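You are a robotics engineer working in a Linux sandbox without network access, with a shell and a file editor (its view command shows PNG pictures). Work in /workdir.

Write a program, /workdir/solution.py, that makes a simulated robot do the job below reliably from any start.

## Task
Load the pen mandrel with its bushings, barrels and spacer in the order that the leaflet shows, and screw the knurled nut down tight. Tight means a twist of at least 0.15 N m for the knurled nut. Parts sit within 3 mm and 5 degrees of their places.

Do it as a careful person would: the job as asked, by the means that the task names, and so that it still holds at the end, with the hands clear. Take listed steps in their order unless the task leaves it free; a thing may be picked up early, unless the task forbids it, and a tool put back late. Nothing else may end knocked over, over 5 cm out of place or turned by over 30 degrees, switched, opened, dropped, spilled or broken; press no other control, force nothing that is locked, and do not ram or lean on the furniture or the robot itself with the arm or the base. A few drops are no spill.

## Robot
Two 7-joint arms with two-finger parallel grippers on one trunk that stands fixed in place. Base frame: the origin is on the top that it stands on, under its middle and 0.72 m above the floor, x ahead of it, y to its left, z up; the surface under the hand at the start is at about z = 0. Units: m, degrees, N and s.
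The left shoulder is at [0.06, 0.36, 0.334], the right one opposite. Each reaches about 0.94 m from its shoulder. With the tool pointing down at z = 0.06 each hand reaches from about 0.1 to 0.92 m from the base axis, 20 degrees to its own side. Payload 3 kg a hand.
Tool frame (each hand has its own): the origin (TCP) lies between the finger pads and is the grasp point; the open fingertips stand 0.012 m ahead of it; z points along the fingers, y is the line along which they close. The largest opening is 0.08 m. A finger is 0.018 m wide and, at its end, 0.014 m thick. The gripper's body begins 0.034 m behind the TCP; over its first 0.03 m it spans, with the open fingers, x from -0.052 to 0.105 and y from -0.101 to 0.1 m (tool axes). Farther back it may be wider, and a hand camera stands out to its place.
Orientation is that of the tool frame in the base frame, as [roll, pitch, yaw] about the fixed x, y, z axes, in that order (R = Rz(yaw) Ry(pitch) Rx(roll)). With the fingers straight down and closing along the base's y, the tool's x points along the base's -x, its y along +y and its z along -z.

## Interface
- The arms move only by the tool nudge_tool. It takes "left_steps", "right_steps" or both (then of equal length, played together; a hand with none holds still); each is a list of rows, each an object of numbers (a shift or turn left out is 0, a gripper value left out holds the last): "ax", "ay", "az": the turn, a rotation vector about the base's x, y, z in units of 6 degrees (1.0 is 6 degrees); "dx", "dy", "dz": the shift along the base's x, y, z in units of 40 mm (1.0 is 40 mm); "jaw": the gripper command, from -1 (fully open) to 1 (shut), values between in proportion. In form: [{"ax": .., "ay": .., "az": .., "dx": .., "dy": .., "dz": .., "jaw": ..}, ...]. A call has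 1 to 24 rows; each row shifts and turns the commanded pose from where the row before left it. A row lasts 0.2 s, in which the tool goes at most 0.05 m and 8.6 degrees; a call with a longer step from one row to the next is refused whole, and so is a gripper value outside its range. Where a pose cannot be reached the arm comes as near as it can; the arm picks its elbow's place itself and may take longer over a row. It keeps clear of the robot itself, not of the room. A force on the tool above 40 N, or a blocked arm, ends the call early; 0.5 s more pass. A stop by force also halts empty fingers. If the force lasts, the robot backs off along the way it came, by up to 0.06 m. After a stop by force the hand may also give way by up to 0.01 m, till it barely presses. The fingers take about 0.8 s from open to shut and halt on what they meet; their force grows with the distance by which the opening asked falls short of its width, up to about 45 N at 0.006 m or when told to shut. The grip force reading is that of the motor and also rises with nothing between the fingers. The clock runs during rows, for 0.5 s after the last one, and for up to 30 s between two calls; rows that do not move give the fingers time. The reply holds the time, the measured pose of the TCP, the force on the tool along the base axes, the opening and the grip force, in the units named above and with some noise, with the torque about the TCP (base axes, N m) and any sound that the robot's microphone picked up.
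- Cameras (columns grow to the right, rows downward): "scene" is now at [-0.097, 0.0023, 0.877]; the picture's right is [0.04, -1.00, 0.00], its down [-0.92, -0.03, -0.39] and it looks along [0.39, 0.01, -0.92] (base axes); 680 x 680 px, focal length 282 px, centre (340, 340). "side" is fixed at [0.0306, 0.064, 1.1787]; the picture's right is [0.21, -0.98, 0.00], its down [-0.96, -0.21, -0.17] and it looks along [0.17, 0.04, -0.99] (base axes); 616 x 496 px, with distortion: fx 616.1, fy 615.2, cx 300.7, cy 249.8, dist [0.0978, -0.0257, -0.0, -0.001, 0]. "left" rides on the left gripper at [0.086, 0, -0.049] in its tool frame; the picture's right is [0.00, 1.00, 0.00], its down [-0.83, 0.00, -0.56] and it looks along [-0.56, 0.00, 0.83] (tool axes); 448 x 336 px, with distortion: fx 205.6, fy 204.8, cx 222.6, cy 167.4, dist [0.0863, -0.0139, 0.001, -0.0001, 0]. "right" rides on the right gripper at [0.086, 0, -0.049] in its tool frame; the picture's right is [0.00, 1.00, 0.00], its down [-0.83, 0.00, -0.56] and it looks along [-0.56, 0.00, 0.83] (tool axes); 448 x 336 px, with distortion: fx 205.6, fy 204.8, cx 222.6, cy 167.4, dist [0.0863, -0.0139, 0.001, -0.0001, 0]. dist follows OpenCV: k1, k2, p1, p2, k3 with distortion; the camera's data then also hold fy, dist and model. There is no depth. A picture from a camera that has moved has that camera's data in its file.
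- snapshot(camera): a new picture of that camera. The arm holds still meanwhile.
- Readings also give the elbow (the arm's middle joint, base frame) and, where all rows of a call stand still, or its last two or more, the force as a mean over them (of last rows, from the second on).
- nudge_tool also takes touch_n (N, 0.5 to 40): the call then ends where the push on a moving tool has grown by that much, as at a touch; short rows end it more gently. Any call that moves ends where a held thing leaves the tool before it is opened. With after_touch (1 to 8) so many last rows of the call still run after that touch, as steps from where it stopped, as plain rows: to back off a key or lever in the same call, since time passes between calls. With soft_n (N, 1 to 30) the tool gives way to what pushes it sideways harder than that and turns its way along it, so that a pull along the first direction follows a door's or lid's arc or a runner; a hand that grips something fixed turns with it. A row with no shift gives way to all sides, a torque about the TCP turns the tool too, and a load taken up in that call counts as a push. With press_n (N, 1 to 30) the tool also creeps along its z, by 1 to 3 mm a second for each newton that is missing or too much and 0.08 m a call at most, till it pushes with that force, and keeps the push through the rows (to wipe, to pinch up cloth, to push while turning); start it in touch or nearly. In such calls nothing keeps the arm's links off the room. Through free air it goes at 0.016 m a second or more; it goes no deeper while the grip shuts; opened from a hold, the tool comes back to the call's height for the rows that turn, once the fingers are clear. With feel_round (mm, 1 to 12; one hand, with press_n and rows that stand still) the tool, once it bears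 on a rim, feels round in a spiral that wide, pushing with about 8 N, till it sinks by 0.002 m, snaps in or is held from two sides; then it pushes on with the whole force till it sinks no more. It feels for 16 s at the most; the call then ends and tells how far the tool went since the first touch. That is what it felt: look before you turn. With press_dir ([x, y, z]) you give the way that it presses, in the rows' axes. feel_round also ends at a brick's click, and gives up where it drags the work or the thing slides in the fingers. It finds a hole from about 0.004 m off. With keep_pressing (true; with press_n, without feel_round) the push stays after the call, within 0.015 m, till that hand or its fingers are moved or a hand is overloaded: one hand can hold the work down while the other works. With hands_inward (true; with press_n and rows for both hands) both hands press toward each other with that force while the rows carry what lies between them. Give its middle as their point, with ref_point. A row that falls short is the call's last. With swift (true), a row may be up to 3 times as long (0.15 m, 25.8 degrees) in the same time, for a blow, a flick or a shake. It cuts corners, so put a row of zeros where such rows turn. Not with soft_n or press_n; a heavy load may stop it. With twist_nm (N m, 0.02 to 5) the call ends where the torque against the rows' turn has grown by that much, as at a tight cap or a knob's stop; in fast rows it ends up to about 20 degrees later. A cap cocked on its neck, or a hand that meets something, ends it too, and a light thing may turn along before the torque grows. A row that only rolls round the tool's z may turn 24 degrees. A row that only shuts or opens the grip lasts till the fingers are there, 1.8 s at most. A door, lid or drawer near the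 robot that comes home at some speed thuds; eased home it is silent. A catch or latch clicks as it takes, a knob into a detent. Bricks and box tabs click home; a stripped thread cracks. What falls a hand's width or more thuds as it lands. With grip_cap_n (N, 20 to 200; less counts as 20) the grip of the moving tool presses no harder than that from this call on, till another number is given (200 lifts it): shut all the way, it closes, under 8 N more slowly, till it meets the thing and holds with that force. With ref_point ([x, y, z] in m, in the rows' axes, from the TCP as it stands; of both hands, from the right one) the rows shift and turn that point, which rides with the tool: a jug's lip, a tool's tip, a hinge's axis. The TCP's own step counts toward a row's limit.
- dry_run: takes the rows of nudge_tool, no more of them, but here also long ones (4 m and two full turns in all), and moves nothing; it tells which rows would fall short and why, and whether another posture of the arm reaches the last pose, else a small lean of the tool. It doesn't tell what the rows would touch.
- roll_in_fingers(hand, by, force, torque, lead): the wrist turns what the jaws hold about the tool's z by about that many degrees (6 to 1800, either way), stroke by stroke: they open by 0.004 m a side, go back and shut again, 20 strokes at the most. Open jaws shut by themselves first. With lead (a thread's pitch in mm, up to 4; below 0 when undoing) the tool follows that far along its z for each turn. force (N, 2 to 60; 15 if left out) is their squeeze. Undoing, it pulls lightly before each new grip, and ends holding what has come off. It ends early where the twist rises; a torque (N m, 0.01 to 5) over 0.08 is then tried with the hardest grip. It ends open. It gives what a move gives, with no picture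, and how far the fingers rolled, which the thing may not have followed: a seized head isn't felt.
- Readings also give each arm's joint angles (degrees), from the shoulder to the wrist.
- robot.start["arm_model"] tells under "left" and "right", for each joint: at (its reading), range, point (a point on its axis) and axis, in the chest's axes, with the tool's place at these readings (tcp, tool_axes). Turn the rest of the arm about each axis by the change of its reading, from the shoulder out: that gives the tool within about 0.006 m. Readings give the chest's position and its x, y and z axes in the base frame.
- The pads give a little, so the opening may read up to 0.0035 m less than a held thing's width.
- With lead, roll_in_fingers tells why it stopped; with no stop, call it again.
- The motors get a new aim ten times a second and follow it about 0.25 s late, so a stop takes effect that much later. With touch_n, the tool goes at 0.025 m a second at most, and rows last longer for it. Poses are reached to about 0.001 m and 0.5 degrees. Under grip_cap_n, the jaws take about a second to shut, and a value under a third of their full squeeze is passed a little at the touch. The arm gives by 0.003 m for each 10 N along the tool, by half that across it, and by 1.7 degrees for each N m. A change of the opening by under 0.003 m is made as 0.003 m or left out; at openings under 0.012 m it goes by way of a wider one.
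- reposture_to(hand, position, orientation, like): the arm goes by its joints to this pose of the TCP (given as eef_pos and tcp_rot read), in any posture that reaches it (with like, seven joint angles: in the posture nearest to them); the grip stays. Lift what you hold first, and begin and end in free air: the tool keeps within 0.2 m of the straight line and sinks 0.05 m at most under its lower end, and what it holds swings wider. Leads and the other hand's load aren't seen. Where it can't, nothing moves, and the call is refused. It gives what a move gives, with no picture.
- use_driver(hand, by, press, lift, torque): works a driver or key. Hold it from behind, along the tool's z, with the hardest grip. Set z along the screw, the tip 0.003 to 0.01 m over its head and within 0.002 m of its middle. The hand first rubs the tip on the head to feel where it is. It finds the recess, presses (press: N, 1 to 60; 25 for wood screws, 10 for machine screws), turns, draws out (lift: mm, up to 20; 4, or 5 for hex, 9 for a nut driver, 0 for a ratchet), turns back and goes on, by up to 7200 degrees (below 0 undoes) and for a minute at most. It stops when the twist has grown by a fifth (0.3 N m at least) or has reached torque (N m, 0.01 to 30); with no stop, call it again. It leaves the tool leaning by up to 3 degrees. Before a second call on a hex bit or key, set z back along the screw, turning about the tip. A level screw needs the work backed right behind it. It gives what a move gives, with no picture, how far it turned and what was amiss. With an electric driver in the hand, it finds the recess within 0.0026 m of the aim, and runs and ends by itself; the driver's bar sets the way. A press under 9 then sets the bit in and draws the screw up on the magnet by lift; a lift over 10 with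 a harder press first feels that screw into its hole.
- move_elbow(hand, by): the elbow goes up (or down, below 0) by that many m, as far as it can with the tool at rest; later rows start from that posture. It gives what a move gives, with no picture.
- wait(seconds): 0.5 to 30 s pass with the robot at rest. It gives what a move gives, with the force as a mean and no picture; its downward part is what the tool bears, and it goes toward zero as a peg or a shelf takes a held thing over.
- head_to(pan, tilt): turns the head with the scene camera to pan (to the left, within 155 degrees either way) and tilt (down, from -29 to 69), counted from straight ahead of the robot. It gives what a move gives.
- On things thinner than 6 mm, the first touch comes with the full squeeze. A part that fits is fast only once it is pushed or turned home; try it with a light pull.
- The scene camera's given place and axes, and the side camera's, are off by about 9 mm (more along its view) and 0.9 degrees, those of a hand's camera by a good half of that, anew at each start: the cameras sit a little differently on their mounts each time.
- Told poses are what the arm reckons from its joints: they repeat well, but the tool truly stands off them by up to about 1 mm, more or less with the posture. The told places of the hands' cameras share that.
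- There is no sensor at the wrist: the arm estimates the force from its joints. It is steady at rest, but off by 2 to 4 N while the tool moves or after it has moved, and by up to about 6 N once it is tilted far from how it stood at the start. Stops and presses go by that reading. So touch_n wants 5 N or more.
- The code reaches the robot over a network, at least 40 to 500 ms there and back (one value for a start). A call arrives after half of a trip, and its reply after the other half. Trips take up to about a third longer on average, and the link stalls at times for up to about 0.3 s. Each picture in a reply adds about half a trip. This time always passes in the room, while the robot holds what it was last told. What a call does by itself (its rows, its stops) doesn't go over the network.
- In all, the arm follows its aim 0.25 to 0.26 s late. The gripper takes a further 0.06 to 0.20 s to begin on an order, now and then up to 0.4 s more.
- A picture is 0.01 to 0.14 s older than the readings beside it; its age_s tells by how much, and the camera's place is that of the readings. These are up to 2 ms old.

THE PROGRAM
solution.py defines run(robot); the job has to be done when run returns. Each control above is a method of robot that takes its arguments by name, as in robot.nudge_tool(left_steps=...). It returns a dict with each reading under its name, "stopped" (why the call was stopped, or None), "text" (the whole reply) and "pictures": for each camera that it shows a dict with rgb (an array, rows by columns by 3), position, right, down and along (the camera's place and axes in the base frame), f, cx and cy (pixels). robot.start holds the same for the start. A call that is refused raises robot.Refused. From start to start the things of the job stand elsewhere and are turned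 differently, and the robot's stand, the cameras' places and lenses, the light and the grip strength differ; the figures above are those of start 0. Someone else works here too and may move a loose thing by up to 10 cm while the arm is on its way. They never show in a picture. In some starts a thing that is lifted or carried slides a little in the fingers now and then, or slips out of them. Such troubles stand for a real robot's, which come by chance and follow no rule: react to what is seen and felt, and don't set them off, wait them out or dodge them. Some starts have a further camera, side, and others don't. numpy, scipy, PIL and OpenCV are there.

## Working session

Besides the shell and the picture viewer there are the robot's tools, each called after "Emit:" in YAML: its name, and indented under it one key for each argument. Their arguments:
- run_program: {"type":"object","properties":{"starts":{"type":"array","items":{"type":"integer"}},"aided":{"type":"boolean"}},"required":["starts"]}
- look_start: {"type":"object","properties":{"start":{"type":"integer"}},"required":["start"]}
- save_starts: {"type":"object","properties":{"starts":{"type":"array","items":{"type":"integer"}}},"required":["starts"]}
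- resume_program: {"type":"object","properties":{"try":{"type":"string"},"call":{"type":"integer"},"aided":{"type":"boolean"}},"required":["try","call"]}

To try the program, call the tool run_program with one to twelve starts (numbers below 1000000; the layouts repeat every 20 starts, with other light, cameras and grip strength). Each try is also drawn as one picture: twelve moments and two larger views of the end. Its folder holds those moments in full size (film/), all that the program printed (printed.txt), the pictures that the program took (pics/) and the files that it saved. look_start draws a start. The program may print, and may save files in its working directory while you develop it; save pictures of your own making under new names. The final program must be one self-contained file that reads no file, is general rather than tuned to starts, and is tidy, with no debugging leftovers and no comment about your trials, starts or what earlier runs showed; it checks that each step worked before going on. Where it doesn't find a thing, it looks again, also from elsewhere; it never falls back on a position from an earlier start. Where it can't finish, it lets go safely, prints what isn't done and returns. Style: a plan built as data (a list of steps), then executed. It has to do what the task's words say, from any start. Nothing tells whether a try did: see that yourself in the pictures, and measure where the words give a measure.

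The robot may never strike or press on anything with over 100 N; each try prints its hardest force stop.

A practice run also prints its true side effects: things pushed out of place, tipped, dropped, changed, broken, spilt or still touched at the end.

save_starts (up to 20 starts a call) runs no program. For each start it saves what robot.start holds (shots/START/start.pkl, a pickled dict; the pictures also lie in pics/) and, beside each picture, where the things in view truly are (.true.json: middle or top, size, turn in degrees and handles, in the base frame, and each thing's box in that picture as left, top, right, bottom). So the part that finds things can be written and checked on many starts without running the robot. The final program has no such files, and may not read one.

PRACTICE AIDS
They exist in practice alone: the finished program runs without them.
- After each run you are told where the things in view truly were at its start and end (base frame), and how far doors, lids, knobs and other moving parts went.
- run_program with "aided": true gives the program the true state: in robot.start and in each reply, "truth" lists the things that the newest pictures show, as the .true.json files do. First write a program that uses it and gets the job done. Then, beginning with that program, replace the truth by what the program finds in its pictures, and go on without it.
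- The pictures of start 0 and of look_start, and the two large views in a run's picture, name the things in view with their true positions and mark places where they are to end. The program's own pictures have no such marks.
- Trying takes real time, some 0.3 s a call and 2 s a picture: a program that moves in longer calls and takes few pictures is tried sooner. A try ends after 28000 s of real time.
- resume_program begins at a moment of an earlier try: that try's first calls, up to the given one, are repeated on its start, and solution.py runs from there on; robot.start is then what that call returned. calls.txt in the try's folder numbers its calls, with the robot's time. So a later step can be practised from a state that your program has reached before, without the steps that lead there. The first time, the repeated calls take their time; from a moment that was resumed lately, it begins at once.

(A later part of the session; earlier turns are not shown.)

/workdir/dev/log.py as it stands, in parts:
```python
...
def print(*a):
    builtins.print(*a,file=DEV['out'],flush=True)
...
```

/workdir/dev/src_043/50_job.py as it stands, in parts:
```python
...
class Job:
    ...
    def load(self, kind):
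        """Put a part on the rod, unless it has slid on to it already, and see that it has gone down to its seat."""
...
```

Emit:
run_program:
  starts: [110,107,105,76,112,113,114,115,116,117,118,119]
  aided: true

```text
start 110: the program ran to its end; ended at 1019 s after 424 calls; force stops 1, the hardest at 40 N; side effects: none; picture: runs/046_start110/film.png
truly, at the start (base frame, m): steel bushing middle [0.361, -0.023, 0.007], turned 64.0 degrees; long walnut barrel middle [0.165, 0.144, 0.027], turned -148.0 degrees; brass bushing middle [0.23, 0.283, 0.006], turned -49.0 degrees; short maple barrel middle [0.278, 0.337, 0.021], turned 84.0 degrees; steel bushing middle [0.193, -0.147, 0.007], turned 111.0 degrees; mandrel spacer middle [0.055, 0.097, 0.006], turned 168.0 degrees; knurled nut middle [0.149, -0.029, 0.007], turned 114.0 degrees; ash turning square middle [0.655, -0.07, 0.62], turned -85.0 degrees; cedar turning square middle [0.655, 0.01, 0.62], turned -88.0 degrees; oak turning square middle [0.655, 0.1, 0.62], turned -91.0 degrees; cherry turning square middle [0.655, 0.18, 0.62], turned -94.0 degrees; pen mandrel leaflet middle [0.536, 0.259, 0.133], turned -88.0 degrees
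truly, at the end (base frame, m): steel bushing middle [0.25, 0.15, 0.041], turned 100.0 degrees; long walnut barrel middle [0.25, 0.15, 0.074], turned -93.0 degrees; brass bushing middle [0.25, 0.15, 0.107], turned -82.0 degrees; short maple barrel middle [0.25, 0.15, 0.133], turned 0.0 degrees; steel bushing middle [0.25, 0.15, 0.161], turned 83.0 degrees; mandrel spacer middle [0.25, 0.15, 0.174], turned -111.0 degrees; knurled nut middle [0.25, 0.15, 0.187], turned 136.0 degrees; pen mandrel leaflet middle [0.536, 0.259, 0.133], turned -88.0 degrees
The mandrel is loaded and the nut is tight.

start 107: the program ran to its end; ended at 763 s after 373 calls; force stops 0; side effects: none; picture: runs/046_start107/film.png
truly, at the start (base frame, m): steel bushing middle [0.374, 0.218, 0.007], turned -140.0 degrees; long walnut barrel middle [0.23, 0.013, 0.027], turned -115.0 degrees; brass bushing middle [0.364, 0.334, 0.006], turned 136.0 degrees; short maple barrel middle [0.271, 0.347, 0.021], turned 56.0 degrees; steel bushing middle [0.26, -0.162, 0.007], turned 63.0 degrees; mandrel spacer middle [0.156, 0.151, 0.006], turned -21.0 degrees; knurled nut middle [0.362, 0.118, 0.007], turned 58.0 degrees; cedar turning square middle [0.655, 0.01, 0.62], turned -88.0 degrees; ash turning square middle [0.655, -0.07, 0.62], turned -85.0 degrees; oak turning square middle [0.655, 0.1, 0.62], turned -91.0 degrees; pen mandrel leaflet middle [0.551, 0.236, 0.133], turned -88.0 degrees; cherry turning square middle [0.655, 0.18, 0.62], turned -94.0 degrees
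truly, at the end (base frame, m): steel bushing middle [0.25, 0.15, 0.161], turned -130.0 degrees; long walnut barrel middle [0.25, 0.15, 0.075], turned -91.0 degrees; brass bushing middle [0.25, 0.15, 0.107], turned 82.0 degrees; short maple barrel middle [0.25, 0.15, 0.133], turned 90.0 degrees; steel bushing middle [0.25, 0.15, 0.041], turned 54.0 degrees; mandrel spacer middle [0.25, 0.15, 0.174], turned -111.0 degrees; knurled nut middle [0.25, 0.15, 0.187], turned -105.0 degrees; pen mandrel leaflet middle [0.551, 0.236, 0.133], turned -88.0 degrees
The mandrel is loaded and the nut is tight.

start 105: the program ran to its end; ended at 1066 s after 472 calls; force stops 0; side effects: none; picture: runs/046_start105/film.png
truly, at the start (base frame, m): steel bushing middle [0.129, 0.038, 0.007], turned 110.0 degrees; long walnut barrel middle [0.071, -0.074, 0.027], turned -78.0 degrees; brass bushing middle [0.167, 0.192, 0.006], turned 44.0 degrees; short maple barrel middle [0.128, 0.266, 0.021], turned -136.0 degrees; steel bushing middle [0.212, -0.09, 0.007], turned -24.0 degrees; mandrel spacer middle [0.141, -0.132, 0.006], turned 166.0 degrees; knurled nut middle [0.136, -0.034, 0.007], turned 163.0 degrees; pen mandrel leaflet middle [0.53, 0.228, 0.133], turned -84.0 degrees; cherry turning square middle [0.605, 0.13, 0.62], turned -94.0 degrees; ash turning square middle [0.605, -0.12, 0.62], turned -85.0 degrees; oak turning square middle [0.605, 0.05, 0.62], turned -91.0 degrees; cedar turning square middle [0.605, -0.04, 0.62], turned -88.0 degrees
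truly, at the end (base frame, m): steel bushing middle [0.2, 0.1, 0.161], turned 20.0 degrees; long walnut barrel middle [0.2, 0.1, 0.075], turned -8.0 degrees; brass bushing middle [0.2, 0.1, 0.107], turned -15.0 degrees; short maple barrel middle [0.2, 0.1, 0.133], turned -90.0 degrees; steel bushing middle [0.2, 0.1, 0.041], turned 9.0 degrees; mandrel spacer middle [0.2, 0.1, 0.174], turned 142.0 degrees; knurled nut middle [0.2, 0.1, 0.187], turned -106.0 degrees; pen mandrel leaflet middle [0.53, 0.228, 0.133], turned -84.0 degrees
The mandrel is loaded and the nut is tight.

start 76: the program ran to its end; ended at 963 s after 495 calls; force stops 0; side effects: none; picture: runs/046_start76/film.png
truly, at the start (base frame, m): steel bushing middle [0.285, 0.24, 0.007], turned -28.0 degrees; long walnut barrel middle [0.328, 0.249, 0.027], turned -178.0 degrees; brass bushing middle [0.368, 0.076, 0.006], turned 91.0 degrees; short maple barrel middle [0.183, 0.318, 0.021], turned 178.0 degrees; steel bushing middle [0.326, 0.109, 0.007], turned -138.0 degrees; mandrel spacer middle [0.353, -0.058, 0.006], turned 88.0 degrees; knurled nut middle [0.345, 0.155, 0.007], turned -23.0 degrees; cedar turning square middle [0.655, 0.01, 0.62], turned -88.0 degrees; cherry turning square middle [0.655, 0.18, 0.62], turned -94.0 degrees; ash turning square middle [0.655, -0.07, 0.62], turned -85.0 degrees; pen mandrel leaflet middle [0.578, 0.154, 0.133], turned -94.0 degrees
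truly, at the end (base frame, m): steel bushing middle [0.25, 0.15, 0.161], turned -85.0 degrees; long walnut barrel middle [0.25, 0.15, 0.075], turned -88.0 degrees; brass bushing middle [0.25, 0.15, 0.107], turned 53.0 degrees; short maple barrel middle [0.25, 0.15, 0.133], turned 180.0 degrees; steel bushing middle [0.25, 0.15, 0.041], turned -74.0 degrees; mandrel spacer middle [0.25, 0.15, 0.174], turned 123.0 degrees; knurled nut middle [0.25, 0.15, 0.187], turned 169.0 degrees
The mandrel is loaded and the nut is tight.

start 112: the program ran to its end; ended at 835 s after 384 calls; force stops 0; side effects: none; picture: runs/046_start112/film.png
truly, at the start (base frame, m): steel bushing middle [0.358, 0.12, 0.007], turned 126.0 degrees; long walnut barrel middle [0.202, 0.05, 0.027], turned 44.0 degrees; brass bushing middle [0.341, 0.176, 0.006], turned 178.0 degrees; short maple barrel middle [0.128, 0.122, 0.021], turned 106.0 degrees; steel bushing middle [0.347, 0.089, 0.007], turned 178.0 degrees; mandrel spacer middle [0.148, 0.209, 0.006], turned -29.0 degrees; knurled nut middle [0.427, 0.185, 0.007], turned 142.0 degrees; oak turning square middle [0.655, 0.1, 0.62], turned -91.0 degrees; cherry turning square middle [0.655, 0.18, 0.62], turned -94.0 degrees; pen mandrel leaflet middle [0.593, 0.26, 0.133], turned -98.0 degrees
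truly, at the end (base frame, m): steel bushing middle [0.25, 0.15, 0.161], turned 156.0 degrees; long walnut barrel middle [0.25, 0.15, 0.075], turned 89.0 degrees; brass bushing middle [0.25, 0.15, 0.107], turned 158.0 degrees; short maple barrel middle [0.25, 0.15, 0.133], turned 90.0 degrees; steel bushing middle [0.25, 0.15, 0.041], turned 168.0 degrees; mandrel spacer middle [0.25, 0.15, 0.174], turned -76.0 degrees; knurled nut middle [0.25, 0.15, 0.187], turned 10.0 degrees; pen mandrel leaflet middle [0.593, 0.26, 0.133], turned -98.0 degrees
The mandrel is loaded and the nut is tight.

start 113: the program ran to its end; ended at 828 s after 406 calls; force stops 0; side effects: none; picture: runs/046_start113/film.png
truly, at the start (base frame, m): steel bushing middle [0.262, 0.457, 0.007], turned 135.0 degrees; long walnut barrel middle [0.423, 0.139, 0.027], turned 69.0 degrees; brass bushing middle [0.298, 0.234, 0.006], turned 34.0 degrees; short maple barrel middle [0.336, 0.155, 0.021], turned -145.0 degrees; steel bushing middle [0.253, 0.029, 0.007], turned 59.0 degrees; mandrel spacer middle [0.158, 0.008, 0.006], turned -165.0 degrees; knurled nut middle [0.157, 0.119, 0.007], turned 16.0 degrees; oak turning square middle [0.655, 0.1, 0.62], turned -91.0 degrees; ash turning square middle [0.655, -0.07, 0.62], turned -85.0 degrees; cherry turning square middle [0.655, 0.18, 0.62], turned -94.0 degrees; pen mandrel leaflet middle [0.611, 0.08, 0.133], turned -93.0 degrees
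truly, at the end (base frame, m): steel bushing middle [0.25, 0.15, 0.161], turned -144.0 degrees; long walnut barrel middle [0.25, 0.15, 0.075], turned 90.0 degrees; brass bushing middle [0.25, 0.15, 0.107], turned 22.0 degrees; short maple barrel middle [0.25, 0.15, 0.133], turned 89.0 degrees; steel bushing middle [0.25, 0.15, 0.041], turned 13.0 degrees; mandrel spacer middle [0.25, 0.15, 0.174], turned 65.0 degrees; knurled nut middle [0.25, 0.15, 0.187], turned 173.0 degrees
The mandrel is loaded and the nut is tight.

start 114: the program ran to its end; ended at 976 s after 432 calls; force stops 0; side effects: none; picture: runs/046_start114/film.png
truly, at the start (base frame, m): steel bushing middle [0.126, 0.022, 0.007], turned -123.0 degrees; long walnut barrel middle [0.263, 0.087, 0.027], turned -22.0 degrees; brass bushing middle [0.267, 0.213, 0.006], turned 131.0 degrees; short maple barrel middle [0.187, -0.166, 0.021], turned -82.0 degrees; steel bushing middle [0.195, 0.122, 0.007], turned -88.0 degrees; mandrel spacer middle [0.176, -0.295, 0.006], turned 99.0 degrees; knurled nut middle [0.143, -0.108, 0.007], turned -37.0 degrees; cedar turning square middle [0.605, -0.14, 0.62], turned -88.0 degrees; cherry turning square middle [0.605, 0.03, 0.62], turned -94.0 degrees; ash turning square middle [0.605, -0.22, 0.62], turned -85.0 degrees; pen mandrel leaflet middle [0.552, 0.079, 0.133], turned -91.0 degrees
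truly, at the end (base frame, m): steel bushing middle [0.2, 0.0, 0.041], turned -97.0 degrees; long walnut barrel middle [0.2, 0.0, 0.074], turned -7.0 degrees; brass bushing middle [0.2, 0.0, 0.107], turned 104.0 degrees; short maple barrel middle [0.2, 0.0, 0.133], turned -87.0 degrees; steel bushing middle [0.2, 0.0, 0.161], turned -97.0 degrees; mandrel spacer middle [0.2, 0.0, 0.174], turned 90.0 degrees; knurled nut middle [0.2, 0.0, 0.187], turned 97.0 degrees; ash turning square middle [0.605, -0.22, 0.62], turned -85.0 degrees
The mandrel is loaded and the nut is tight.

start 115: the program ran to its end; ended at 1297 s after 630 calls; force stops 1, the hardest at 40 N; side effects: none; picture: runs/046_start115/film.png
truly, at the start (base frame, m): steel bushing middle [0.238, -0.156, 0.007], turned -74.0 degrees; long walnut barrel middle [0.232, -0.212, 0.027], turned 143.0 degrees; brass bushing middle [0.264, 0.018, 0.006], turned -20.0 degrees; short maple barrel middle [0.196, 0.113, 0.021], turned -102.0 degrees; steel bushing middle [0.17, 0.063, 0.007], turned -162.0 degrees; mandrel spacer middle [0.293, -0.167, 0.006], turned 166.0 degrees; knurled nut middle [0.325, -0.302, 0.007], turned -72.0 degrees; oak turning square middle [0.605, -0.1, 0.62], turned -91.0 degrees; cedar turning square middle [0.605, -0.19, 0.62], turned -88.0 degrees; ash turning square middle [0.605, -0.27, 0.62], turned -85.0 degrees; pen mandrel leaflet middle [0.548, -0.023, 0.133], turned -89.0 degrees
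truly, at the end (base frame, m): steel bushing middle [0.2, -0.05, 0.161], turned -81.0 degrees; long walnut barrel middle [0.2, -0.05, 0.075], turned -85.0 degrees; brass bushing middle [0.2, -0.05, 0.107], turned 73.0 degrees; short maple barrel middle [0.2, -0.05, 0.133], turned -91.0 degrees; steel bushing middle [0.2, -0.05, 0.041], turned -89.0 degrees; mandrel spacer middle [0.2, -0.05, 0.174], turned 125.0 degrees; knurled nut middle [0.2, -0.05, 0.187], turned 21.0 degrees; ash turning square middle [0.605, -0.27, 0.62], turned -85.0 degrees
The mandrel is loaded and the nut is tight.

start 116: the program ran to its end; ended at 766 s after 380 calls; force stops 0; side effects: none; picture: runs/046_start116/film.png
truly, at the start (base frame, m): steel bushing middle [0.285, 0.24, 0.007], turned -28.0 degrees; long walnut barrel middle [0.328, 0.249, 0.027], turned -178.0 degrees; brass bushing middle [0.368, 0.076, 0.006], turned 91.0 degrees; short maple barrel middle [0.183, 0.318, 0.021], turned 178.0 degrees; steel bushing middle [0.326, 0.109, 0.007], turned -138.0 degrees; mandrel spacer middle [0.353, -0.058, 0.006], turned 88.0 degrees; knurled nut middle [0.345, 0.155, 0.007], turned -23.0 degrees; cedar turning square middle [0.655, 0.01, 0.62], turned -88.0 degrees; ash turning square middle [0.655, -0.07, 0.62], turned -85.0 degrees; oak turning square middle [0.655, 0.1, 0.62], turned -91.0 degrees; cherry turning square middle [0.655, 0.18, 0.62], turned -94.0 degrees; pen mandrel leaflet middle [0.578, 0.154, 0.133], turned -94.0 degrees
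truly, at the end (base frame, m): steel bushing middle [0.25, 0.15, 0.161], turned -75.0 degrees; long walnut barrel middle [0.25, 0.15, 0.075], turned -91.0 degrees; brass bushing middle [0.25, 0.15, 0.107], turned 52.0 degrees; short maple barrel middle [0.25, 0.15, 0.133], turned 90.0 degrees; steel bushing middle [0.25, 0.15, 0.041], turned -115.0 degrees; mandrel spacer middle [0.25, 0.15, 0.174], turned 122.0 degrees; knurled nut middle [0.25, 0.15, 0.187], turned 157.0 degrees
The mandrel is loaded and the nut is tight.

start 117: the program ran to its end; ended at 1010 s after 481 calls; force stops 0; side effects: none; picture: runs/046_start117/film.png
truly, at the start (base frame, m): steel bushing middle [0.181, 0.18, 0.007], turned 63.0 degrees; long walnut barrel middle [0.329, 0.189, 0.027], turned 33.0 degrees; brass bushing middle [0.359, 0.32, 0.006], turned 59.0 degrees; short maple barrel middle [0.275, 0.293, 0.021], turned 31.0 degrees; steel bushing middle [0.152, 0.014, 0.007], turned -136.0 degrees; mandrel spacer middle [0.303, -0.036, 0.006], turned -17.0 degrees; knurled nut middle [0.192, -0.098, 0.007], turned 90.0 degrees; cedar turning square middle [0.655, 0.01, 0.62], turned -88.0 degrees; oak turning square middle [0.655, 0.1, 0.62], turned -91.0 degrees; ash turning square middle [0.655, -0.07, 0.62], turned -85.0 degrees; pen mandrel leaflet middle [0.6, 0.035, 0.133], turned -96.0 degrees; cherry turning square middle [0.655, 0.18, 0.62], turned -94.0 degrees
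truly, at the end (base frame, m): steel bushing middle [0.25, 0.15, 0.161], turned -50.0 degrees; long walnut barrel middle [0.25, 0.15, 0.075], turned -89.0 degrees; brass bushing middle [0.25, 0.15, 0.107], turned 7.0 degrees; short maple barrel middle [0.25, 0.15, 0.133], turned -179.0 degrees; steel bushing middle [0.25, 0.15, 0.041], turned 134.0 degrees; mandrel spacer middle [0.25, 0.15, 0.174], turned 8.0 degrees; knurled nut middle [0.25, 0.15, 0.187], turned -112.0 degrees
The mandrel is loaded and the nut is tight.

start 118: the program ran to its end; ended at 1058 s after 503 calls; force stops 0; side effects: none; picture: runs/046_start118/film.png
truly, at the start (base frame, m): steel bushing middle [0.216, -0.073, 0.007], turned -168.0 degrees; long walnut barrel middle [0.198, 0.026, 0.027], turned 95.0 degrees; brass bushing middle [0.261, 0.236, 0.006], turned -3.0 degrees; short maple barrel middle [0.326, 0.358, 0.021], turned -63.0 degrees; steel bushing middle [0.305, -0.17, 0.007], turned 38.0 degrees; mandrel spacer middle [0.412, 0.157, 0.006], turned -28.0 degrees; knurled nut middle [0.274, -0.085, 0.007], turned 62.0 degrees; ash turning square middle [0.655, -0.07, 0.62], turned -85.0 degrees; cherry turning square middle [0.655, 0.18, 0.62], turned -94.0 degrees; oak turning square middle [0.655, 0.1, 0.62], turned -91.0 degrees; cedar turning square middle [0.655, 0.01, 0.62], turned -88.0 degrees; pen mandrel leaflet middle [0.584, 0.04, 0.133], turned -80.0 degrees
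truly, at the end (base frame, m): steel bushing middle [0.25, 0.15, 0.041], turned -87.0 degrees; long walnut barrel middle [0.25, 0.15, 0.074], turned -169.0 degrees; brass bushing middle [0.25, 0.15, 0.107], turned 9.0 degrees; short maple barrel middle [0.25, 0.15, 0.133], turned -88.0 degrees; steel bushing middle [0.25, 0.15, 0.161], turned -170.0 degrees; mandrel spacer middle [0.25, 0.15, 0.174], turned 17.0 degrees; knurled nut middle [0.25, 0.15, 0.187], turned -163.0 degrees
The mandrel is loaded and the nut is tight.

start 119: the program ran to its end; ended at 841 s after 427 calls; force stops 0; side effects: none; picture: runs/046_start119/film.png
truly, at the start (base frame, m): steel bushing middle [0.233, 0.046, 0.007], turned -92.0 degrees; long walnut barrel middle [0.21, -0.152, 0.027], turned -97.0 degrees; brass bushing middle [0.347, 0.062, 0.006], turned -143.0 degrees; short maple barrel middle [0.148, 0.065, 0.021], turned 5.0 degrees; steel bushing middle [0.18, 0.228, 0.007], turned -47.0 degrees; mandrel spacer middle [0.251, -0.116, 0.006], turned 19.0 degrees; knurled nut middle [0.209, -0.068, 0.007], turned 48.0 degrees; cedar turning square middle [0.655, 0.01, 0.62], turned -88.0 degrees; oak turning square middle [0.655, 0.1, 0.62], turned -91.0 degrees; cherry turning square middle [0.655, 0.18, 0.62], turned -94.0 degrees; pen mandrel leaflet middle [0.584, 0.141, 0.133], turned -92.0 degrees
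truly, at the end (base frame, m): steel bushing middle [0.25, 0.15, 0.041], turned -134.0 degrees; long walnut barrel middle [0.25, 0.15, 0.074], turned -175.0 degrees; brass bushing middle [0.25, 0.15, 0.107], turned -82.0 degrees; short maple barrel middle [0.25, 0.15, 0.133], turned -89.0 degrees; steel bushing middle [0.25, 0.15, 0.161], turned -84.0 degrees; mandrel spacer middle [0.25, 0.15, 0.174], turned -47.0 degrees; knurled nut middle [0.25, 0.15, 0.187], turned -166.0 degrees
The mandrel is loaded and the nut is tight.
```

```bash
cd /workdir; for s in 110 115 105 118 117 76 114; do echo "== $s"; python dev/sum.py 046_start$s | cut -c1-190 | head -40; done; grep -l BUG runs/046*/log.txt
```

```text
== 110
  105 nudg r pick [165.3, 145.2, 47.2] [179.9, 0.3, -147.5] w 0.021 t 244.9 | row 1 the force on the tool passed its limit at 40 N (the readings are from after the stop)
107    SLID [ 0.0155 -0.0429  6.9999]
109 HELD [0.25, 0.151, 0.236] -88.0 1 off model mm [-1.6  0.1 -8.4]
148    POSTURE [ 68.  -8.   2. 141.   0.  48.  -0.] [ 61.  -8.   8. 140.   2.  48.  -1.]
  215 nudg r go [231.4, 123.9, 255.2] [-179.6, -30.0, 152.6] w 0.0 t 509.7 heard: thud | row 9 SLIP
222    outline 0.05
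250 HELD [0.244, 0.155, 0.244] -109.0 1 off model mm [ 0.7  0.1 -1.6]
418    nut height 0.17959999999999998
420 The nut is down on the spacer and withstands a twist of 0.22 N m.
424 The mandrel is loaded and the nut is tight.
424 real s 1250
== 115
88    outline 0.19
  100 nudg l pick [232.3, -211.6, 46.2] [-179.7, -0.1, 51.5] w 0.021 t 202.3 | row 1 the force on the tool passed its limit at 40 N (the readings are from after the stop)
  104 nudg l go [221.8, -158.3, 254.5] [179.6, 0.5, 63.5] w 0.0 t 207.3 heard: thud | row 3 SLIP
112    outline 0.05
  125 nudg l go [370.2, -33.2, 255.5] [179.9, -41.3, 113.7] w 0.0 t 267.9 heard: thud | row 14 SLIP
  142 nudg l go [315.9, -89.4, 255.1] [-179.8, -27.4, 154.7] w 0.0 t 323.1 heard: thud | row 6 SLIP
239 HELD [0.263, 0.019, 0.246] -18.0 1 off model mm [-0.3  0.1  1.6]
  263 nudg l pick [192.8, 99.4, 111.2] [-180.0, -19.9, 76.0] w 0.0 t 577.9 | row 4 SLIP
274 Could not load the short maple barrel: the short maple barrel is not as it was last seen.
  289 nudg l pick [188.5, 35.5, 255.2] [-179.9, 0.2, 79.2] w 0.0135 t 634.9 heard: thud | row 12 SLIP
  338 nudg l go [257.5, -10.1, 254.9] [-180.0, -0.2, 40.4] w 0.0 t 734.0 heard: thud | row 13 SLIP
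347    outline 0.03
  433 nudg l pick [333.7, -258.0, 177.1] [-180.0, 10.2, 49.9] w 0.0 t 890.2 heard: thud | row 9 SLIP
  447 nudg l pick [332.2, -250.3, 86.6] [179.9, 0.0, 110.1] w 0.0 t 909.5 | row 4 SLIP
463 HELD [0.337, 0.062, 0.048] -14.0 8 off model mm [-0.5 -0.   2.5]
463    SLID [-6.1125 -0.0231  5.1611]
625    nut height 0.179
627 The nut is down on the spacer and withstands a twist of 0.23 N m.
630 The mandrel is loaded and the nut is tight.
630 real s 1615
== 105
75 HELD [0.202, 0.108, 0.245] 10.0 0 off model mm [ 0.1 -0.6  1.7]
75    SLID [-0.3449 -0.0062  1.97  ]
  100 nudg r pick [219.9, -76.8, 169.5] [-179.8, -49.9, 178.8] w 0.0 t 234.5 row 9 SLIP
156    POSTURE [100.   6. -23. 124.   9.  48. -64.] [ 92.   6. -14. 124.   8.  48. -63.]
194 Could not load the short maple barrel: the left hand ...: it fell short.
468    nut height 0.17859999999999998
470 The nut is down on the spacer and withstands a twist of 0.18 N m.
472 The mandrel is loaded and the nut is tight.
472 real s 1429
== 118
   78 nudg r go [292.6, 49.7, 254.7] [-179.8, -10.2, -100.9] w 0.0 t 169.4 heard: thud | row 14 SLIP
85    outline 0.04
  235 nudg r go [366.8, -43.6, 254.8] [-179.9, -11.7, -6.6] w 0.0 t 505.9 heard: thud | row 8 SLIP
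490    nut height 0.17959999999999998
492 The nut is down on the spacer and withstands a twist of 0.16 N m.
503 The mandrel is loaded and the nut is tight.
503 real s 1470
== 117
  190 nudg r go [310.1, 41.5, 255.1] [179.9, -0.3, -100.9] w 0.0 t 399.3 heard: thud | row 9 SLIP
197    outline 0.04
462    nut height 0.179
464 The nut is down on the spacer and withstands a twist of 0.20 N m.
481 The mandrel is loaded and the nut is tight.
481 real s 1293
== 76
124 HELD [0.368, 0.076, 0.246] 88.0 0 off model mm [ 0.2 -0.2  1.8]
126 HELD [0.25, 0.149, 0.246] 55.0 0 off model mm [0.3 0.5 2.1]
151 HELD [0.249, 0.272, 0.243] -180.0 0 off model mm [-3.8 -0.8  2.8]
154 HELD [0.252, 0.124, 0.243] 92.0 0 off model mm [-4.1 -0.3  2.4]
  160 nudg r thread_on touch_n=10 [251.0, 145.0, 220.6] [-180.0, 35.1, -87.8] w 0.021 t 325.2 row 6 TOUCH; the commanded pose now lies on the row's line, as far along as the tool got
160 HELD [0.25, 0.155, 0.209] 91.0 0 off model mm [-5.1  0.6  2.8]
  163 nudg r thread_on touch_n=10 [250.8, 146.1, 220.8] [180.0, 35.1, -87.9] w 0.021 t 329.7 row 6 TOUCH; the commanded pose now lies on the row's line, as far along as the tool got
163 HELD [0.25, 0.156, 0.209] 92.0 0 off model mm [-4.9  0.4  2.9]
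  166 nudg r thread_on touch_n=10 [249.8, 145.6, 220.7] [180.0, 35.1, -87.9] w 0.021 t 334.3 row 6 TOUCH; the commanded pose now lies on the row's line, as far along as the tool got
166 HELD [0.249, 0.155, 0.209] 92.0 0 off model mm [-4.6  0.4  2.5]
  170 nudg r thread_on touch_n=10 [249.8, 144.9, 220.5] [180.0, 35.1, -87.9] w 0.021 t 341.1 row 6 TOUCH; the commanded pose now lies on the row's line, as far along as the tool got
170 HELD [0.249, 0.154, 0.209] 92.0 0 off model mm [-4.5  0.5  2.2]
  174 nudg r thread_on touch_n=10 [251.2, 144.0, 220.5] [180.0, 35.1, -87.9] w 0.021 t 348.0 row 6 TOUCH; the commanded pose now lies on the row's line, as far along as the tool got
174 HELD [0.25, 0.154, 0.209] 92.0 0 off model mm [-5.2  0.8  2.7]
  179 nudg r thread_on touch_n=10 [252.2, 144.5, 220.4] [180.0, 35.1, -87.9] w 0.021 t 357.3 row 6 TOUCH; the commanded pose now lies on the row's line, as far along as the tool got
179 HELD [0.251, 0.154, 0.209] 92.0 0 off model mm [-4.9  0.8  2.3]
  182 nudg r thread_on touch_n=10 [252.4, 145.3, 220.4] [-180.0, 35.1, -87.9] w 0.021 t 361.8 row 6 TOUCH; the commanded pose now lies on the row's line, as far along as the tool got
182 HELD [0.251, 0.155, 0.209] 92.0 0 off model mm [-5.   1.   2.4]
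  186 nudg r thread_on touch_n=10 [251.2, 147.4, 220.5] [-180.0, 35.1, -87.9] w 0.021 t 368.7 row 6 TOUCH; the commanded pose now lies on the row's line, as far along as the tool got
186 HELD [0.25, 0.157, 0.209] 92.0 0 off model mm [-4.9  0.8  2.5]
  192 nudg r thread_on touch_n=10 [249.4, 146.7, 220.6] [-180.0, 35.1, -87.9] w 0.021 t 380.2 row 6 TOUCH; the commanded pose now lies on the row's line, as far along as the tool got
192 HELD [0.249, 0.156, 0.209] 92.0 1 off model mm [-4.6  0.1  2.3]
  198 nudg r thread_on touch_n=10 [248.8, 146.1, 220.1] [180.0, 35.2, -87.9] w 0.021 t 391.9 row 6 TOUCH; the commanded pose now lies on the row's line, as far along as the tool got
198 HELD [0.248, 0.156, 0.209] 92.0 1 off model mm [-5.3  0.4  2.3]
  201 nudg r thread_on touch_n=10 [248.9, 144.8, 220.5] [180.0, 35.4, -87.9] w 0.021 t 396.5 row 7 TOUCH; the commanded pose now lies on the row's line, as far along as the tool got
201 HELD [0.248, 0.155, 0.209] 92.0 0 off model mm [-5.3  0.5  2.8]
  204 nudg r thread_on touch_n=10 [248.9, 144.0, 220.4] [-180.0, 34.9, -87.9] w 0.021 t 400.9 row 6 TOUCH; the commanded pose now lies on the row's line, as far along as the tool got
204 HELD [0.248, 0.154, 0.209] 92.0 1 off model mm [-5.3  0.5  2.6]
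  210 nudg r thread_on touch_n=10 [249.9, 143.2, 220.3] [180.0, 34.9, -87.9] w 0.021 t 412.7 row 7 TOUCH; the commanded pose now lies on the row's line, as far along as the tool got
210 HELD [0.249, 0.153, 0.209] 92.0 1 off model mm [-5.2  0.6  2.4]
  213 nudg r thread_on touch_n=10 [251.5, 142.8, 220.3] [180.0, 34.9, -87.9] w 0.021 t 417.3 row 6 TOUCH; the commanded pose now lies on the row's line, as far along as the tool got
213 HELD [0.251, 0.152, 0.209] 92.0 1 off model mm [-4.7  0.2  2. ]
  219 nudg r thread_on touch_n=10 [252.1, 143.0, 220.1] [180.0, 34.9, -87.9] w 0.021 t 429.0 row 6 TOUCH; the commanded pose now lies on the row's line, as far along as the tool got
219 HELD [0.251, 0.153, 0.209] 92.0 1 off model mm [-5.5  0.7  2.3]
  222 nudg r thread_on touch_n=10 [252.9, 143.8, 220.1] [180.0, 34.8, -87.9] w 0.021 t 433.6 row 7 TOUCH; the commanded pose now lies on the row's line, as far along as the tool got
222 HELD [0.252, 0.153, 0.209] 92.0 1 off model mm [-4.8  0.6  1.9]
  227 nudg r thread_on touch_n=10 [253.6, 144.9, 220.0] [180.0, 34.8, -87.9] w 0.021 t 443.0 row 7 TOUCH; the commanded pose now lies on the row's line, as far along as the tool got
227 HELD [0.253, 0.154, 0.209] 92.0 1 off model mm [-4.8  0.3  1.7]
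  231 nudg r thread_on touch_n=10 [253.1, 146.3, 220.2] [-180.0, 34.9, -87.9] w 0.021 t 450.0 row 6 TOUCH; the commanded pose now lies on the row's line, as far along as the tool got
231 HELD [0.252, 0.156, 0.209] 92.0 1 off model mm [-5.2  0.8  2.3]
== 114
427    nut height 0.178
429 The nut is down on the spacer and withstands a twist of 0.20 N m.
432 The mandrel is loaded and the nut is tight.
432 real s 1238
```

```bash
cd /workdir && cat > dev/yaw.py <<'EOF'
import sys,pickle,glob,numpy as np
for f in sorted(glob.glob(f'/workdir/runs/{sys.argv[1]}*/views.pkl')):
    V=pickle.load(open(f,'rb'))['views']; print(f.split('/')[-2],'foot yaw %.1f'%V[-1]['foot'][2])
    for nm in ('walnut','maple'):
        out=[]
        for v in V:
            t=[x for x in v['truth'] if nm+' barrel' in x['name'] and np.linalg.norm(np.array(x['centre'][:2])-v['foot'][:2])<.004]
            if t:
                s='%s%d%s:%.0f'%('H' if t[0]['centre'][2]>.18 else '',len(v['loaded']),'' if t[0]['tilt']<90 else 'u',(t[0]['yaw']+45)%90-45)
                if not out or out[-1].split(':')[1]!=s.split(':')[1] or out[-1][0]=='H' and s[0]!='H': out.append(s)
        print('   ',nm,' '.join(out))
EOF
python dev/yaw.py 046
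```

```text
046_start105 foot yaw -0.1
    walnut H1:2 1:-6 6:-8
    maple H3:2 3:2 6:0
046_start107 foot yaw -0.1
    walnut H1:2 1:1 6:-1
    maple 3:2 6:0
046_start110 foot yaw 0.0
    walnut H1:2 1:-3
    maple 3:0
046_start112 foot yaw -0.1
    walnut 1:1 6:-1
    maple 3:2 6:0
046_start113 foot yaw 0.0
    walnut H1:1 1:2 6:0
    maple H3:2 3:2 6:-1
046_start114 foot yaw -0.0
    walnut 1:-7
    maple 3:3
046_start115 foot yaw -0.1
    walnut H1:2 1:7 6:5
    maple H3:2 3:1 6:-1
046_start116 foot yaw -0.3
    walnut 1:1 3:2 6:-1
    maple 3:3 6:0
046_start117 foot yaw 0.1
    walnut 1:2 6:1
    maple H3u:2 3u:2 6u:1
046_start118 foot yaw -0.1
    walnut 1:11
    maple 3:2
046_start119 foot yaw -0.2
    walnut 1:5
    maple 3:1
046_start76 foot yaw -0.1
    walnut 1:4 6:2
    maple H3:2 3:2 6:0
```

```bash
cd /workdir && F=1 python dev/sum.py 046_start110 101 112 f | cut -c1-220; echo; F=1 python dev/sum.py 046_start115 97 105 f | cut -c1-220; echo; F=1 python dev/sum.py 046_start76 138 158 f | cut -c1-200;  python dev/sum.py 046_start76 231 500 | cut -c1-200
```

```text
  102 nudg r pick [165.2, 135.1, 87.8] [-180.0, 0.0, -147.6] F [0.6, -1.5, -0.6] Tz 0.06 w 0.04 t 236.7
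  104 nudg r pick touch_n=12 [165.1, 143.4, 44.8] [-180.0, 0.1, -147.6] F [0.5, -0.2, 0.2] Tz 0.03 w 0.04 t 243.4
  105 nudg r pick [165.3, 145.2, 47.2] [179.9, 0.3, -147.5] F [0.7, 0.0, 0.1] Tz -0.02 w 0.021 t 244.9 | row 1 the force on the tool passed its limit at 40 N (the readings are from after the stop)
  106 nudg r pick [165.2, 145.3, 47.5] [179.8, 0.3, -147.5] F [0.7, -0.1, -0.1] Tz -0.01 w 0.021 t 246.1
  107 nudg r pick [164.8, 101.4, 255.9] [179.6, 0.1, -147.9] F [0.4, 0.2, 0.2] Tz 0.02 w 0.021 t 249.3
107 HELD [0.164, 0.102, 0.236] -148.0 1 off model mm [-0.8  0.8 -1.1]
107    SLID [ 0.0155 -0.0429  6.9999]
107 right reach_for_rod 9 ([0.25, 0.151, 0.16, 92.004, 0.0], gap 24 merit -4) 1.0s
  109 nudg r go [250.1, 150.7, 255.6] [179.8, -0.1, -88.2] F [0.7, -1.3, 0.1] Tz -0.01 w 0.021 t 253.2
109 HELD [0.25, 0.151, 0.236] -88.0 1 off model mm [-1.6  0.1 -8.4]
  111 nudg r aim_at_rod touch_n=12 [249.7, 150.7, 246.1] [179.7, -0.1, -88.3] F [1.2, -0.6, 0.0] Tz 0.09 w 0.021 t 256.5
  112 nudg r aim_at_rod touch_n=12 [250.0, 151.7, 246.5] [179.8, -0.1, -88.3] F [-0.1, -0.7, -0.8] Tz -0.03 w 0.021 t 259.3

   97 nudg l pick [231.1, -211.3, 87.9] [-179.7, -0.1, 51.5] F [0.3, -1.6, -0.8] Tz 0.04 w 0.04 t 193.1
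   99 nudg l pick touch_n=12 [232.0, -211.0, 45.0] [-179.8, -0.1, 51.5] F [0.8, -1.8, -0.2] Tz -0.03 w 0.04 t 201.3
  100 nudg l pick [232.3, -211.6, 46.2] [-179.7, -0.1, 51.5] F [0.2, -1.3, 0.7] Tz -0.04 w 0.021 t 202.3 | row 1 the force on the tool passed its limit at 40 N (the readings are from after the stop)
  101 nudg l pick [232.3, -211.8, 46.4] [-179.8, 0.0, 51.5] F [0.3, -1.3, 0.7] Tz -0.03 w 0.021 t 203.1
  102 nudg l pick [231.0, -211.7, 255.2] [180.0, 0.1, 51.5] F [0.0, -2.1, -1.6] Tz 0.02 w 0.021 t 205.9
102 HELD [0.231, -0.211, 0.236] 141.0 0 off model mm [ 0.7 -0.5 -0.7]
102 left reach_for_rod 9 ([0.2, -0.051, 0.16, -88.107, 0.0], gap 36 merit -1) 0.9s
  104 nudg l go [221.8, -158.3, 254.5] [179.6, 0.5, 63.5] F [0.0, -2.1, -0.5] Tz 0.0 w 0.0 t 207.3 heard: thud | row 3 SLIP
104 Could not load the long walnut barrel: the left hand ...: row 3 SLIP.
  105 wait r recover [379.5, -499.7, 380.3] [-179.9, 0.2, 156.0] F [0.3, -0.4, 0.0] Tz 0.06 w 0.08 t 209.9

  138 nudg r is_on_rod [222.6, 74.4, 157.5] [-179.9, -0.1, -110.7] F [-1.9, -0.5, -2.2] Tz 0.06 w 0.0795 t 273.2
138    outline 0.75
  140 nudg r is_on_rod [223.1, 74.1, 255.3] [-179.9, 0.0, -110.7] F [-0.6, 0.6, -3.4] Tz -0.07 w 0.0795 t 274.8
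140 STEP load the short maple barrel
140 right best_take 429 ([0.184, 0.318, 0.033, -1.152, 60.0], gap 11 merit -29) 0.4s
140 left best_take 429 ([0.184, 0.318, 0.033, -1.152, 60.0], gap 12 merit -34) 0.5s
140 right best_take 18837 ([0.188, 0.318, 0.033, 178.848, -35.0], gap 9 merit -20) 5.2s
140 left best_take 18837 ([0.188, 0.318, 0.033, -1.152, 55.0], gap 15 merit -33) 8.1s
  141 nudg r go [257.6, 271.7, 254.9] [180.0, 35.0, -1.1] F [-3.2, 0.4, -1.0] Tz 0.1 w 0.0795 t 286.2
  142 repo r go [258.2, 272.1, 255.6] [179.8, 34.9, -1.3] F [-2.2, -0.3, -0.7] Tz 0.04 w 0.0795 t 287.5
  143 nudg r pick [258.1, 272.1, 255.4] [179.8, 34.9, -1.3] F [-2.2, -0.3, -0.6] Tz 0.05 w 0.0397 t 288.7
  145 nudg r pick touch_n=12 [219.4, 297.5, 130.7] [179.8, 34.9, -1.3] F [-3.3, -2.0, 0.9] Tz -0.07 w 0.0397 t 295.5
  147 nudg r pick touch_n=12 [201.5, 308.5, 75.7] [179.8, 34.9, -1.3] F [-3.6, -0.2, 0.2] Tz 0.09 w 0.0397 t 299.6
  149 nudg r pick touch_n=12 [188.0, 317.2, 32.4] [179.8, 34.9, 0.7] F [-2.3, -0.7, -0.6] Tz -0.08 w 0.0397 t 303.4
  150 nudg r pick [188.2, 317.3, 32.8] [179.9, 34.9, 0.7] F [-1.5, 0.1, -0.2] Tz -0.12 w 0.021 t 304.6
  151 nudg r pick [257.9, 271.4, 255.4] [179.8, 34.9, 0.7] F [-2.9, -0.6, 0.0] Tz -0.12 w 0.021 t 307.6
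151 HELD [0.249, 0.272, 0.243] -180.0 0 off model mm [-3.8 -0.8  2.8]
151 right reach_for_rod 9 ([0.251, 0.145, 0.16, 91.856, -35.0], gap 39 merit -3) 0.3s
  153 nudg r go [252.1, 114.9, 254.9] [-180.0, 35.1, -87.9] F [-2.4, -1.5, -2.5] Tz -0.08 w 0.021 t 311.5
  154 repo r go [252.0, 115.0, 254.9] [-180.0, 35.1, -87.8] F [0.3, -2.0, -3.2] Tz -0.07 w 0.021 t 312.7
154 HELD [0.252, 0.124, 0.243] 92.0 0 off model mm [-4.1 -0.3  2.4]
  156 nudg r aim_at_rod touch_n=12 [250.9, 145.3, 224.9] [-180.0, 35.1, -87.9] F [0.0, -1.6, -1.0] Tz 0.12 w 0.021 t 316.2
  157 nudg r aim_at_rod touch_n=12 [251.4, 145.0, 224.7] [-180.0, 35.1, -87.9] F [-0.1, -2.2, -1.4] Tz 0.16 w 0.021 t 318.6
  158 nudg r aim_at_rod touch_n=12 [251.3, 144.8, 225.1] [-180.0, 35.1, -87.9] F [-0.3, -1.5, -1.3] Tz 0.11 w 0.021 t 321.0
  231 nudg r thread_on touch_n=10 [253.1, 146.3, 220.2] [-180.0, 34.9, -87.9] w 0.021 t 450.0 row 6 TOUCH; the commanded pose now lies on the row's line, as far along as the tool got
231 HELD [0.252, 0.156, 0.209] 92.0 1 off model mm [-5.2  0.8  2.3]
  234 nudg r thread_on touch_n=10 [252.4, 147.5, 220.0] [-180.0, 34.8, -87.9] w 0.021 t 454.5 row 6 TOUCH; the commanded pose now lies on the row's line, as far along as the tool got
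234 HELD [0.251, 0.157, 0.209] 92.0 1 off model mm [-5.2  1.1  2. ]
234 Could not load the short maple barrel: the short maple barrel does not go on to the rod.
240 HELD [0.408, -0.181, 0.056] 120.0 1 off model mm [-4.3 -0.4  2. ]
253    outline 0.04
489    nut height 0.17859999999999998
491 The nut is down on the spacer and withstands a twist of 0.32 N m.
495 The mandrel is loaded and the nut is tight.
495 real s 1292
```

```bash
cd /workdir && cat > dev/yaw2.py <<'EOF'
import sys,pickle,glob,re,numpy as np
rows=[]
for f in sorted(sum([glob.glob(f'/workdir/runs/{r}*/views.pkl') for r in sys.argv[1:]],[])):
    V=pickle.load(open(f,'rb'))['views']; L=open(f.replace('views.pkl','log.txt')).read()
    seg=L[L.index('STEP load the long'):L.index('STEP load the brass')].split('\n')
    k=[i for i,l in enumerate(seg) if ' let_go ' in l][-1]
    y=[x for v in V if len(v['loaded'])==2 for x in v['truth'] if 'walnut barrel' in x['name']]
    h=[l for l in seg[:k] if 'HELD' in l][-1]
    if y: rows.append((abs((y[0]['yaw']+45)%90-45-2*('046' in f)),f.split('/')[-2],round((y[0]['yaw']+45)%90-45),re.sub(r' w .*','',seg[k-1]).replace('nudg','').replace('load touch_n=12',''),h.split('mm')[1]))
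for r in sorted(rows): print(*r[1:])
EOF
python dev/yaw2.py 039 042 046; ls start0/pics; ls dev/*.png 2>/dev/null | head
```

```text
039_start40 0   111  r  [249.3, 150.1, 160.0] [179.9, -39.8, -179.8] F [0.0, 3.9, -0.3] Tz -0.03  [ 0.3 -0.1 -0.6]
039_start49 0   131  r  [249.7, 149.5, 160.4] [179.9, 10.0, -89.9] F [-1.1, -0.4, -0.2] Tz 0.12  [ 0.3 -0.1 -0.4]
039_start51 0   127  r  [258.2, 149.7, 161.3] [179.6, -49.9, -179.9] F [1.8, 2.4, 0.7] Tz -0.11  [ 2.8 -0.  -1.6]
039_start65 0   257  r  [200.0, 100.2, 159.5] [-180.0, -0.1, -90.1] F [0.0, -2.1, -1.4] Tz 0.18  [ 0.2 -0.4 -0.3]
042_start68 0   109  r  [250.1, 150.4, 159.8] [-179.9, -20.2, -179.9] F [0.8, 1.5, 1.7] Tz 0.07  [0.9 0.1 0. ]
042_start75 0   129  l  [199.7, -51.0, 159.4] [-180.0, 0.0, 89.9] F [-0.3, -0.9, 0.5] Tz 0.18  [-0.8 -0.1 -0.3]
046_start113 2   122  r  [249.3, 149.5, 160.4] [179.9, 0.2, -88.2] F [1.5, -1.0, 1.2] Tz -0.05  [-0.5 -0.9  0.1]
046_start117 2   116  r  [250.0, 150.2, 160.2] [-180.0, 10.1, -88.0] F [0.4, -0.7, 0.3] Tz 0.14  [ 0.8 -0.1 -0. ]
039_start42 1   196  r  [249.8, 150.2, 160.6] [-179.8, 0.1, -89.7] F [0.7, 4.4, 0.5] Tz -0.03  [ 0.8 -0.   0. ]
039_start44 -1   111  r  [198.6, 99.4, 159.5] [179.8, -9.8, 180.0] F [1.0, -1.2, -0.1] Tz 0.15  [-1.6  0.7 -0.7]
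042_start61 1   114  l  [199.4, 0.1, 160.7] [-180.0, 0.0, 89.8] F [-0.9, -3.9, 3.0] Tz 0.1  [ 0.6  1.3 -0.8]
042_start66 -1   109  r  [250.3, 150.5, 159.5] [180.0, -0.2, -90.4] F [0.8, 0.7, -0.4] Tz -0.14  [0.5 0.2 0.3]
042_start67 -1   110  r  [250.4, 150.5, 159.6] [179.9, 0.1, -90.1] F [-0.6, 0.6, 0.6] Tz 0.15  [-0.1  0.   0.6]
042_start73 -1   112  r  [249.8, 148.9, 159.7] [179.9, 0.1, -90.0] F [-0.9, 2.2, 1.7] Tz 0.08  [-0.6 -0.3 -0.2]
042_start76 1   116  r  [250.9, 149.8, 159.6] [179.9, -10.0, -90.5] F [-0.7, -2.2, -0.3] Tz 0.13  [ 0.3  0.7 -0.2]
042_start77 -1   116  r  [249.8, 150.1, 160.3] [179.9, 10.1, -90.0] F [0.2, 0.9, 0.8] Tz -0.06  [ 0.5 -0.8 -0.8]
042_start78 -1   122  r  [250.3, 150.8, 160.1] [179.9, -0.1, -89.7] F [-4.0, -4.4, 1.1] Tz -0.23  [ 1.4  0.4 -4.4]
042_start85 -1   132  r  [200.0, 100.5, 159.9] [-179.9, -50.1, -180.0] F [-2.6, -2.6, 1.1] Tz -0.08  [-0.1 -0.3 -0.1]
046_start107 1   106  r  [249.9, 149.6, 159.6] [-179.8, 0.1, -88.3] F [0.8, 1.4, -0.2] Tz 0.08  [-0.  -0.5  0.2]
046_start112 1   111  r  [250.9, 150.7, 159.9] [179.8, -10.0, -88.0] F [0.4, 0.6, 0.8] Tz 0.03  [ 0.7  0.6 -0.3]
046_start116 1   112  r  [250.5, 149.1, 160.3] [-180.0, -10.1, -88.5] F [0.3, 0.2, -1.5] Tz -0.07  [-0.3  0.1 -0.5]
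039_start45 -2   197  r  [200.8, 99.3, 159.8] [-180.0, 0.0, -90.2] F [-0.2, -0.7, -0.9] Tz 0.34  [0.  0.7 0.1]
046_start76 4   107  r  [250.7, 150.0, 160.5] [-180.0, -9.9, -88.3] F [-4.5, 3.2, -0.1] Tz 0.08  [-0.3  0.3 -0.1]
039_start43 3   115  l  [199.6, -0.6, 159.9] [-179.9, 30.0, 0.1] F [-0.1, -1.0, 1.3] Tz 0.26  [ 1.1 -0.5 -0.8]
042_start79 -3   212  r  [250.1, 149.4, 159.7] [179.9, 0.2, -90.0] F [1.4, -1.4, -0.2] Tz 0.05  [-0.7 -0.2 -0.8]
042_start89 3   137  r  [249.4, 150.2, 160.2] [-180.0, 10.1, -90.1] F [-2.1, 0.9, 1.7] Tz 0.21  [ 0.7  0.1 -0. ]
046_start119 5   110  r  [249.9, 150.4, 160.3] [179.8, -20.0, -178.2] F [-0.3, 1.1, 2.7] Tz -0.07  [0.3 0.2 0.9]
039_start50 4   112  r  [250.3, 149.7, 160.5] [180.0, 0.3, -90.4] F [0.3, 0.2, 0.5] Tz -0.02  [-0.4 -0.4 -0.2]
039_start54 -5   137  l  [199.8, 0.7, 160.2] [180.0, 0.0, 89.8] F [0.4, -0.8, 1.0] Tz 0.08  [-0.2  0.2 -0.5]
039_start63 -5   111  r  [200.4, 0.7, 159.5] [179.9, -50.0, -179.9] F [-1.3, 1.1, -0.3] Tz 0.24  [ 0.   0.3 -0.5]
046_start110 -3   116  r  [250.1, 150.8, 200.3] [179.8, -0.1, -88.3] F [0.4, 0.8, -0.4] Tz 0.02  [-1.6  0.1 -8.4]
046_start115 7   220  l  [199.6, -50.3, 198.1] [180.0, 0.0, 91.7] F [0.9, -1.0, 0.4] Tz 0.01  [-1.2 -0.5 -0.5]
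039_start52 -7   113  r  [250.8, 149.9, 159.8] [179.8, -9.9, -90.2] F [1.3, -0.7, -1.1] Tz 0.01  [-0.4  0.4  0. ]
046_start105 -6   145  r  [200.0, 99.8, 160.4] [-180.0, 0.1, -88.1] F [-0.5, 0.0, 1.3] Tz 0.05  [-0.2 -0.7  0.5]
046_start114 -7   139  r  [199.3, -0.5, 160.0] [-180.0, -29.9, -88.2] F [0.1, 0.8, 1.3] Tz 0.19  [-0.4 -0.3 -0.1]
046_start118 11   132  r  [249.6, 150.0, 159.9] [-180.0, -10.1, -88.3] F [1.2, -4.1, 1.1] Tz 0.3  [ 0.2 -0.1 -0.1]
000_left.json
000_left.png
000_right.json
000_right.png
000_scene.json
000_scene.png
000_side.json
000_side.png
dev/m0.png
dev/m1.png
```

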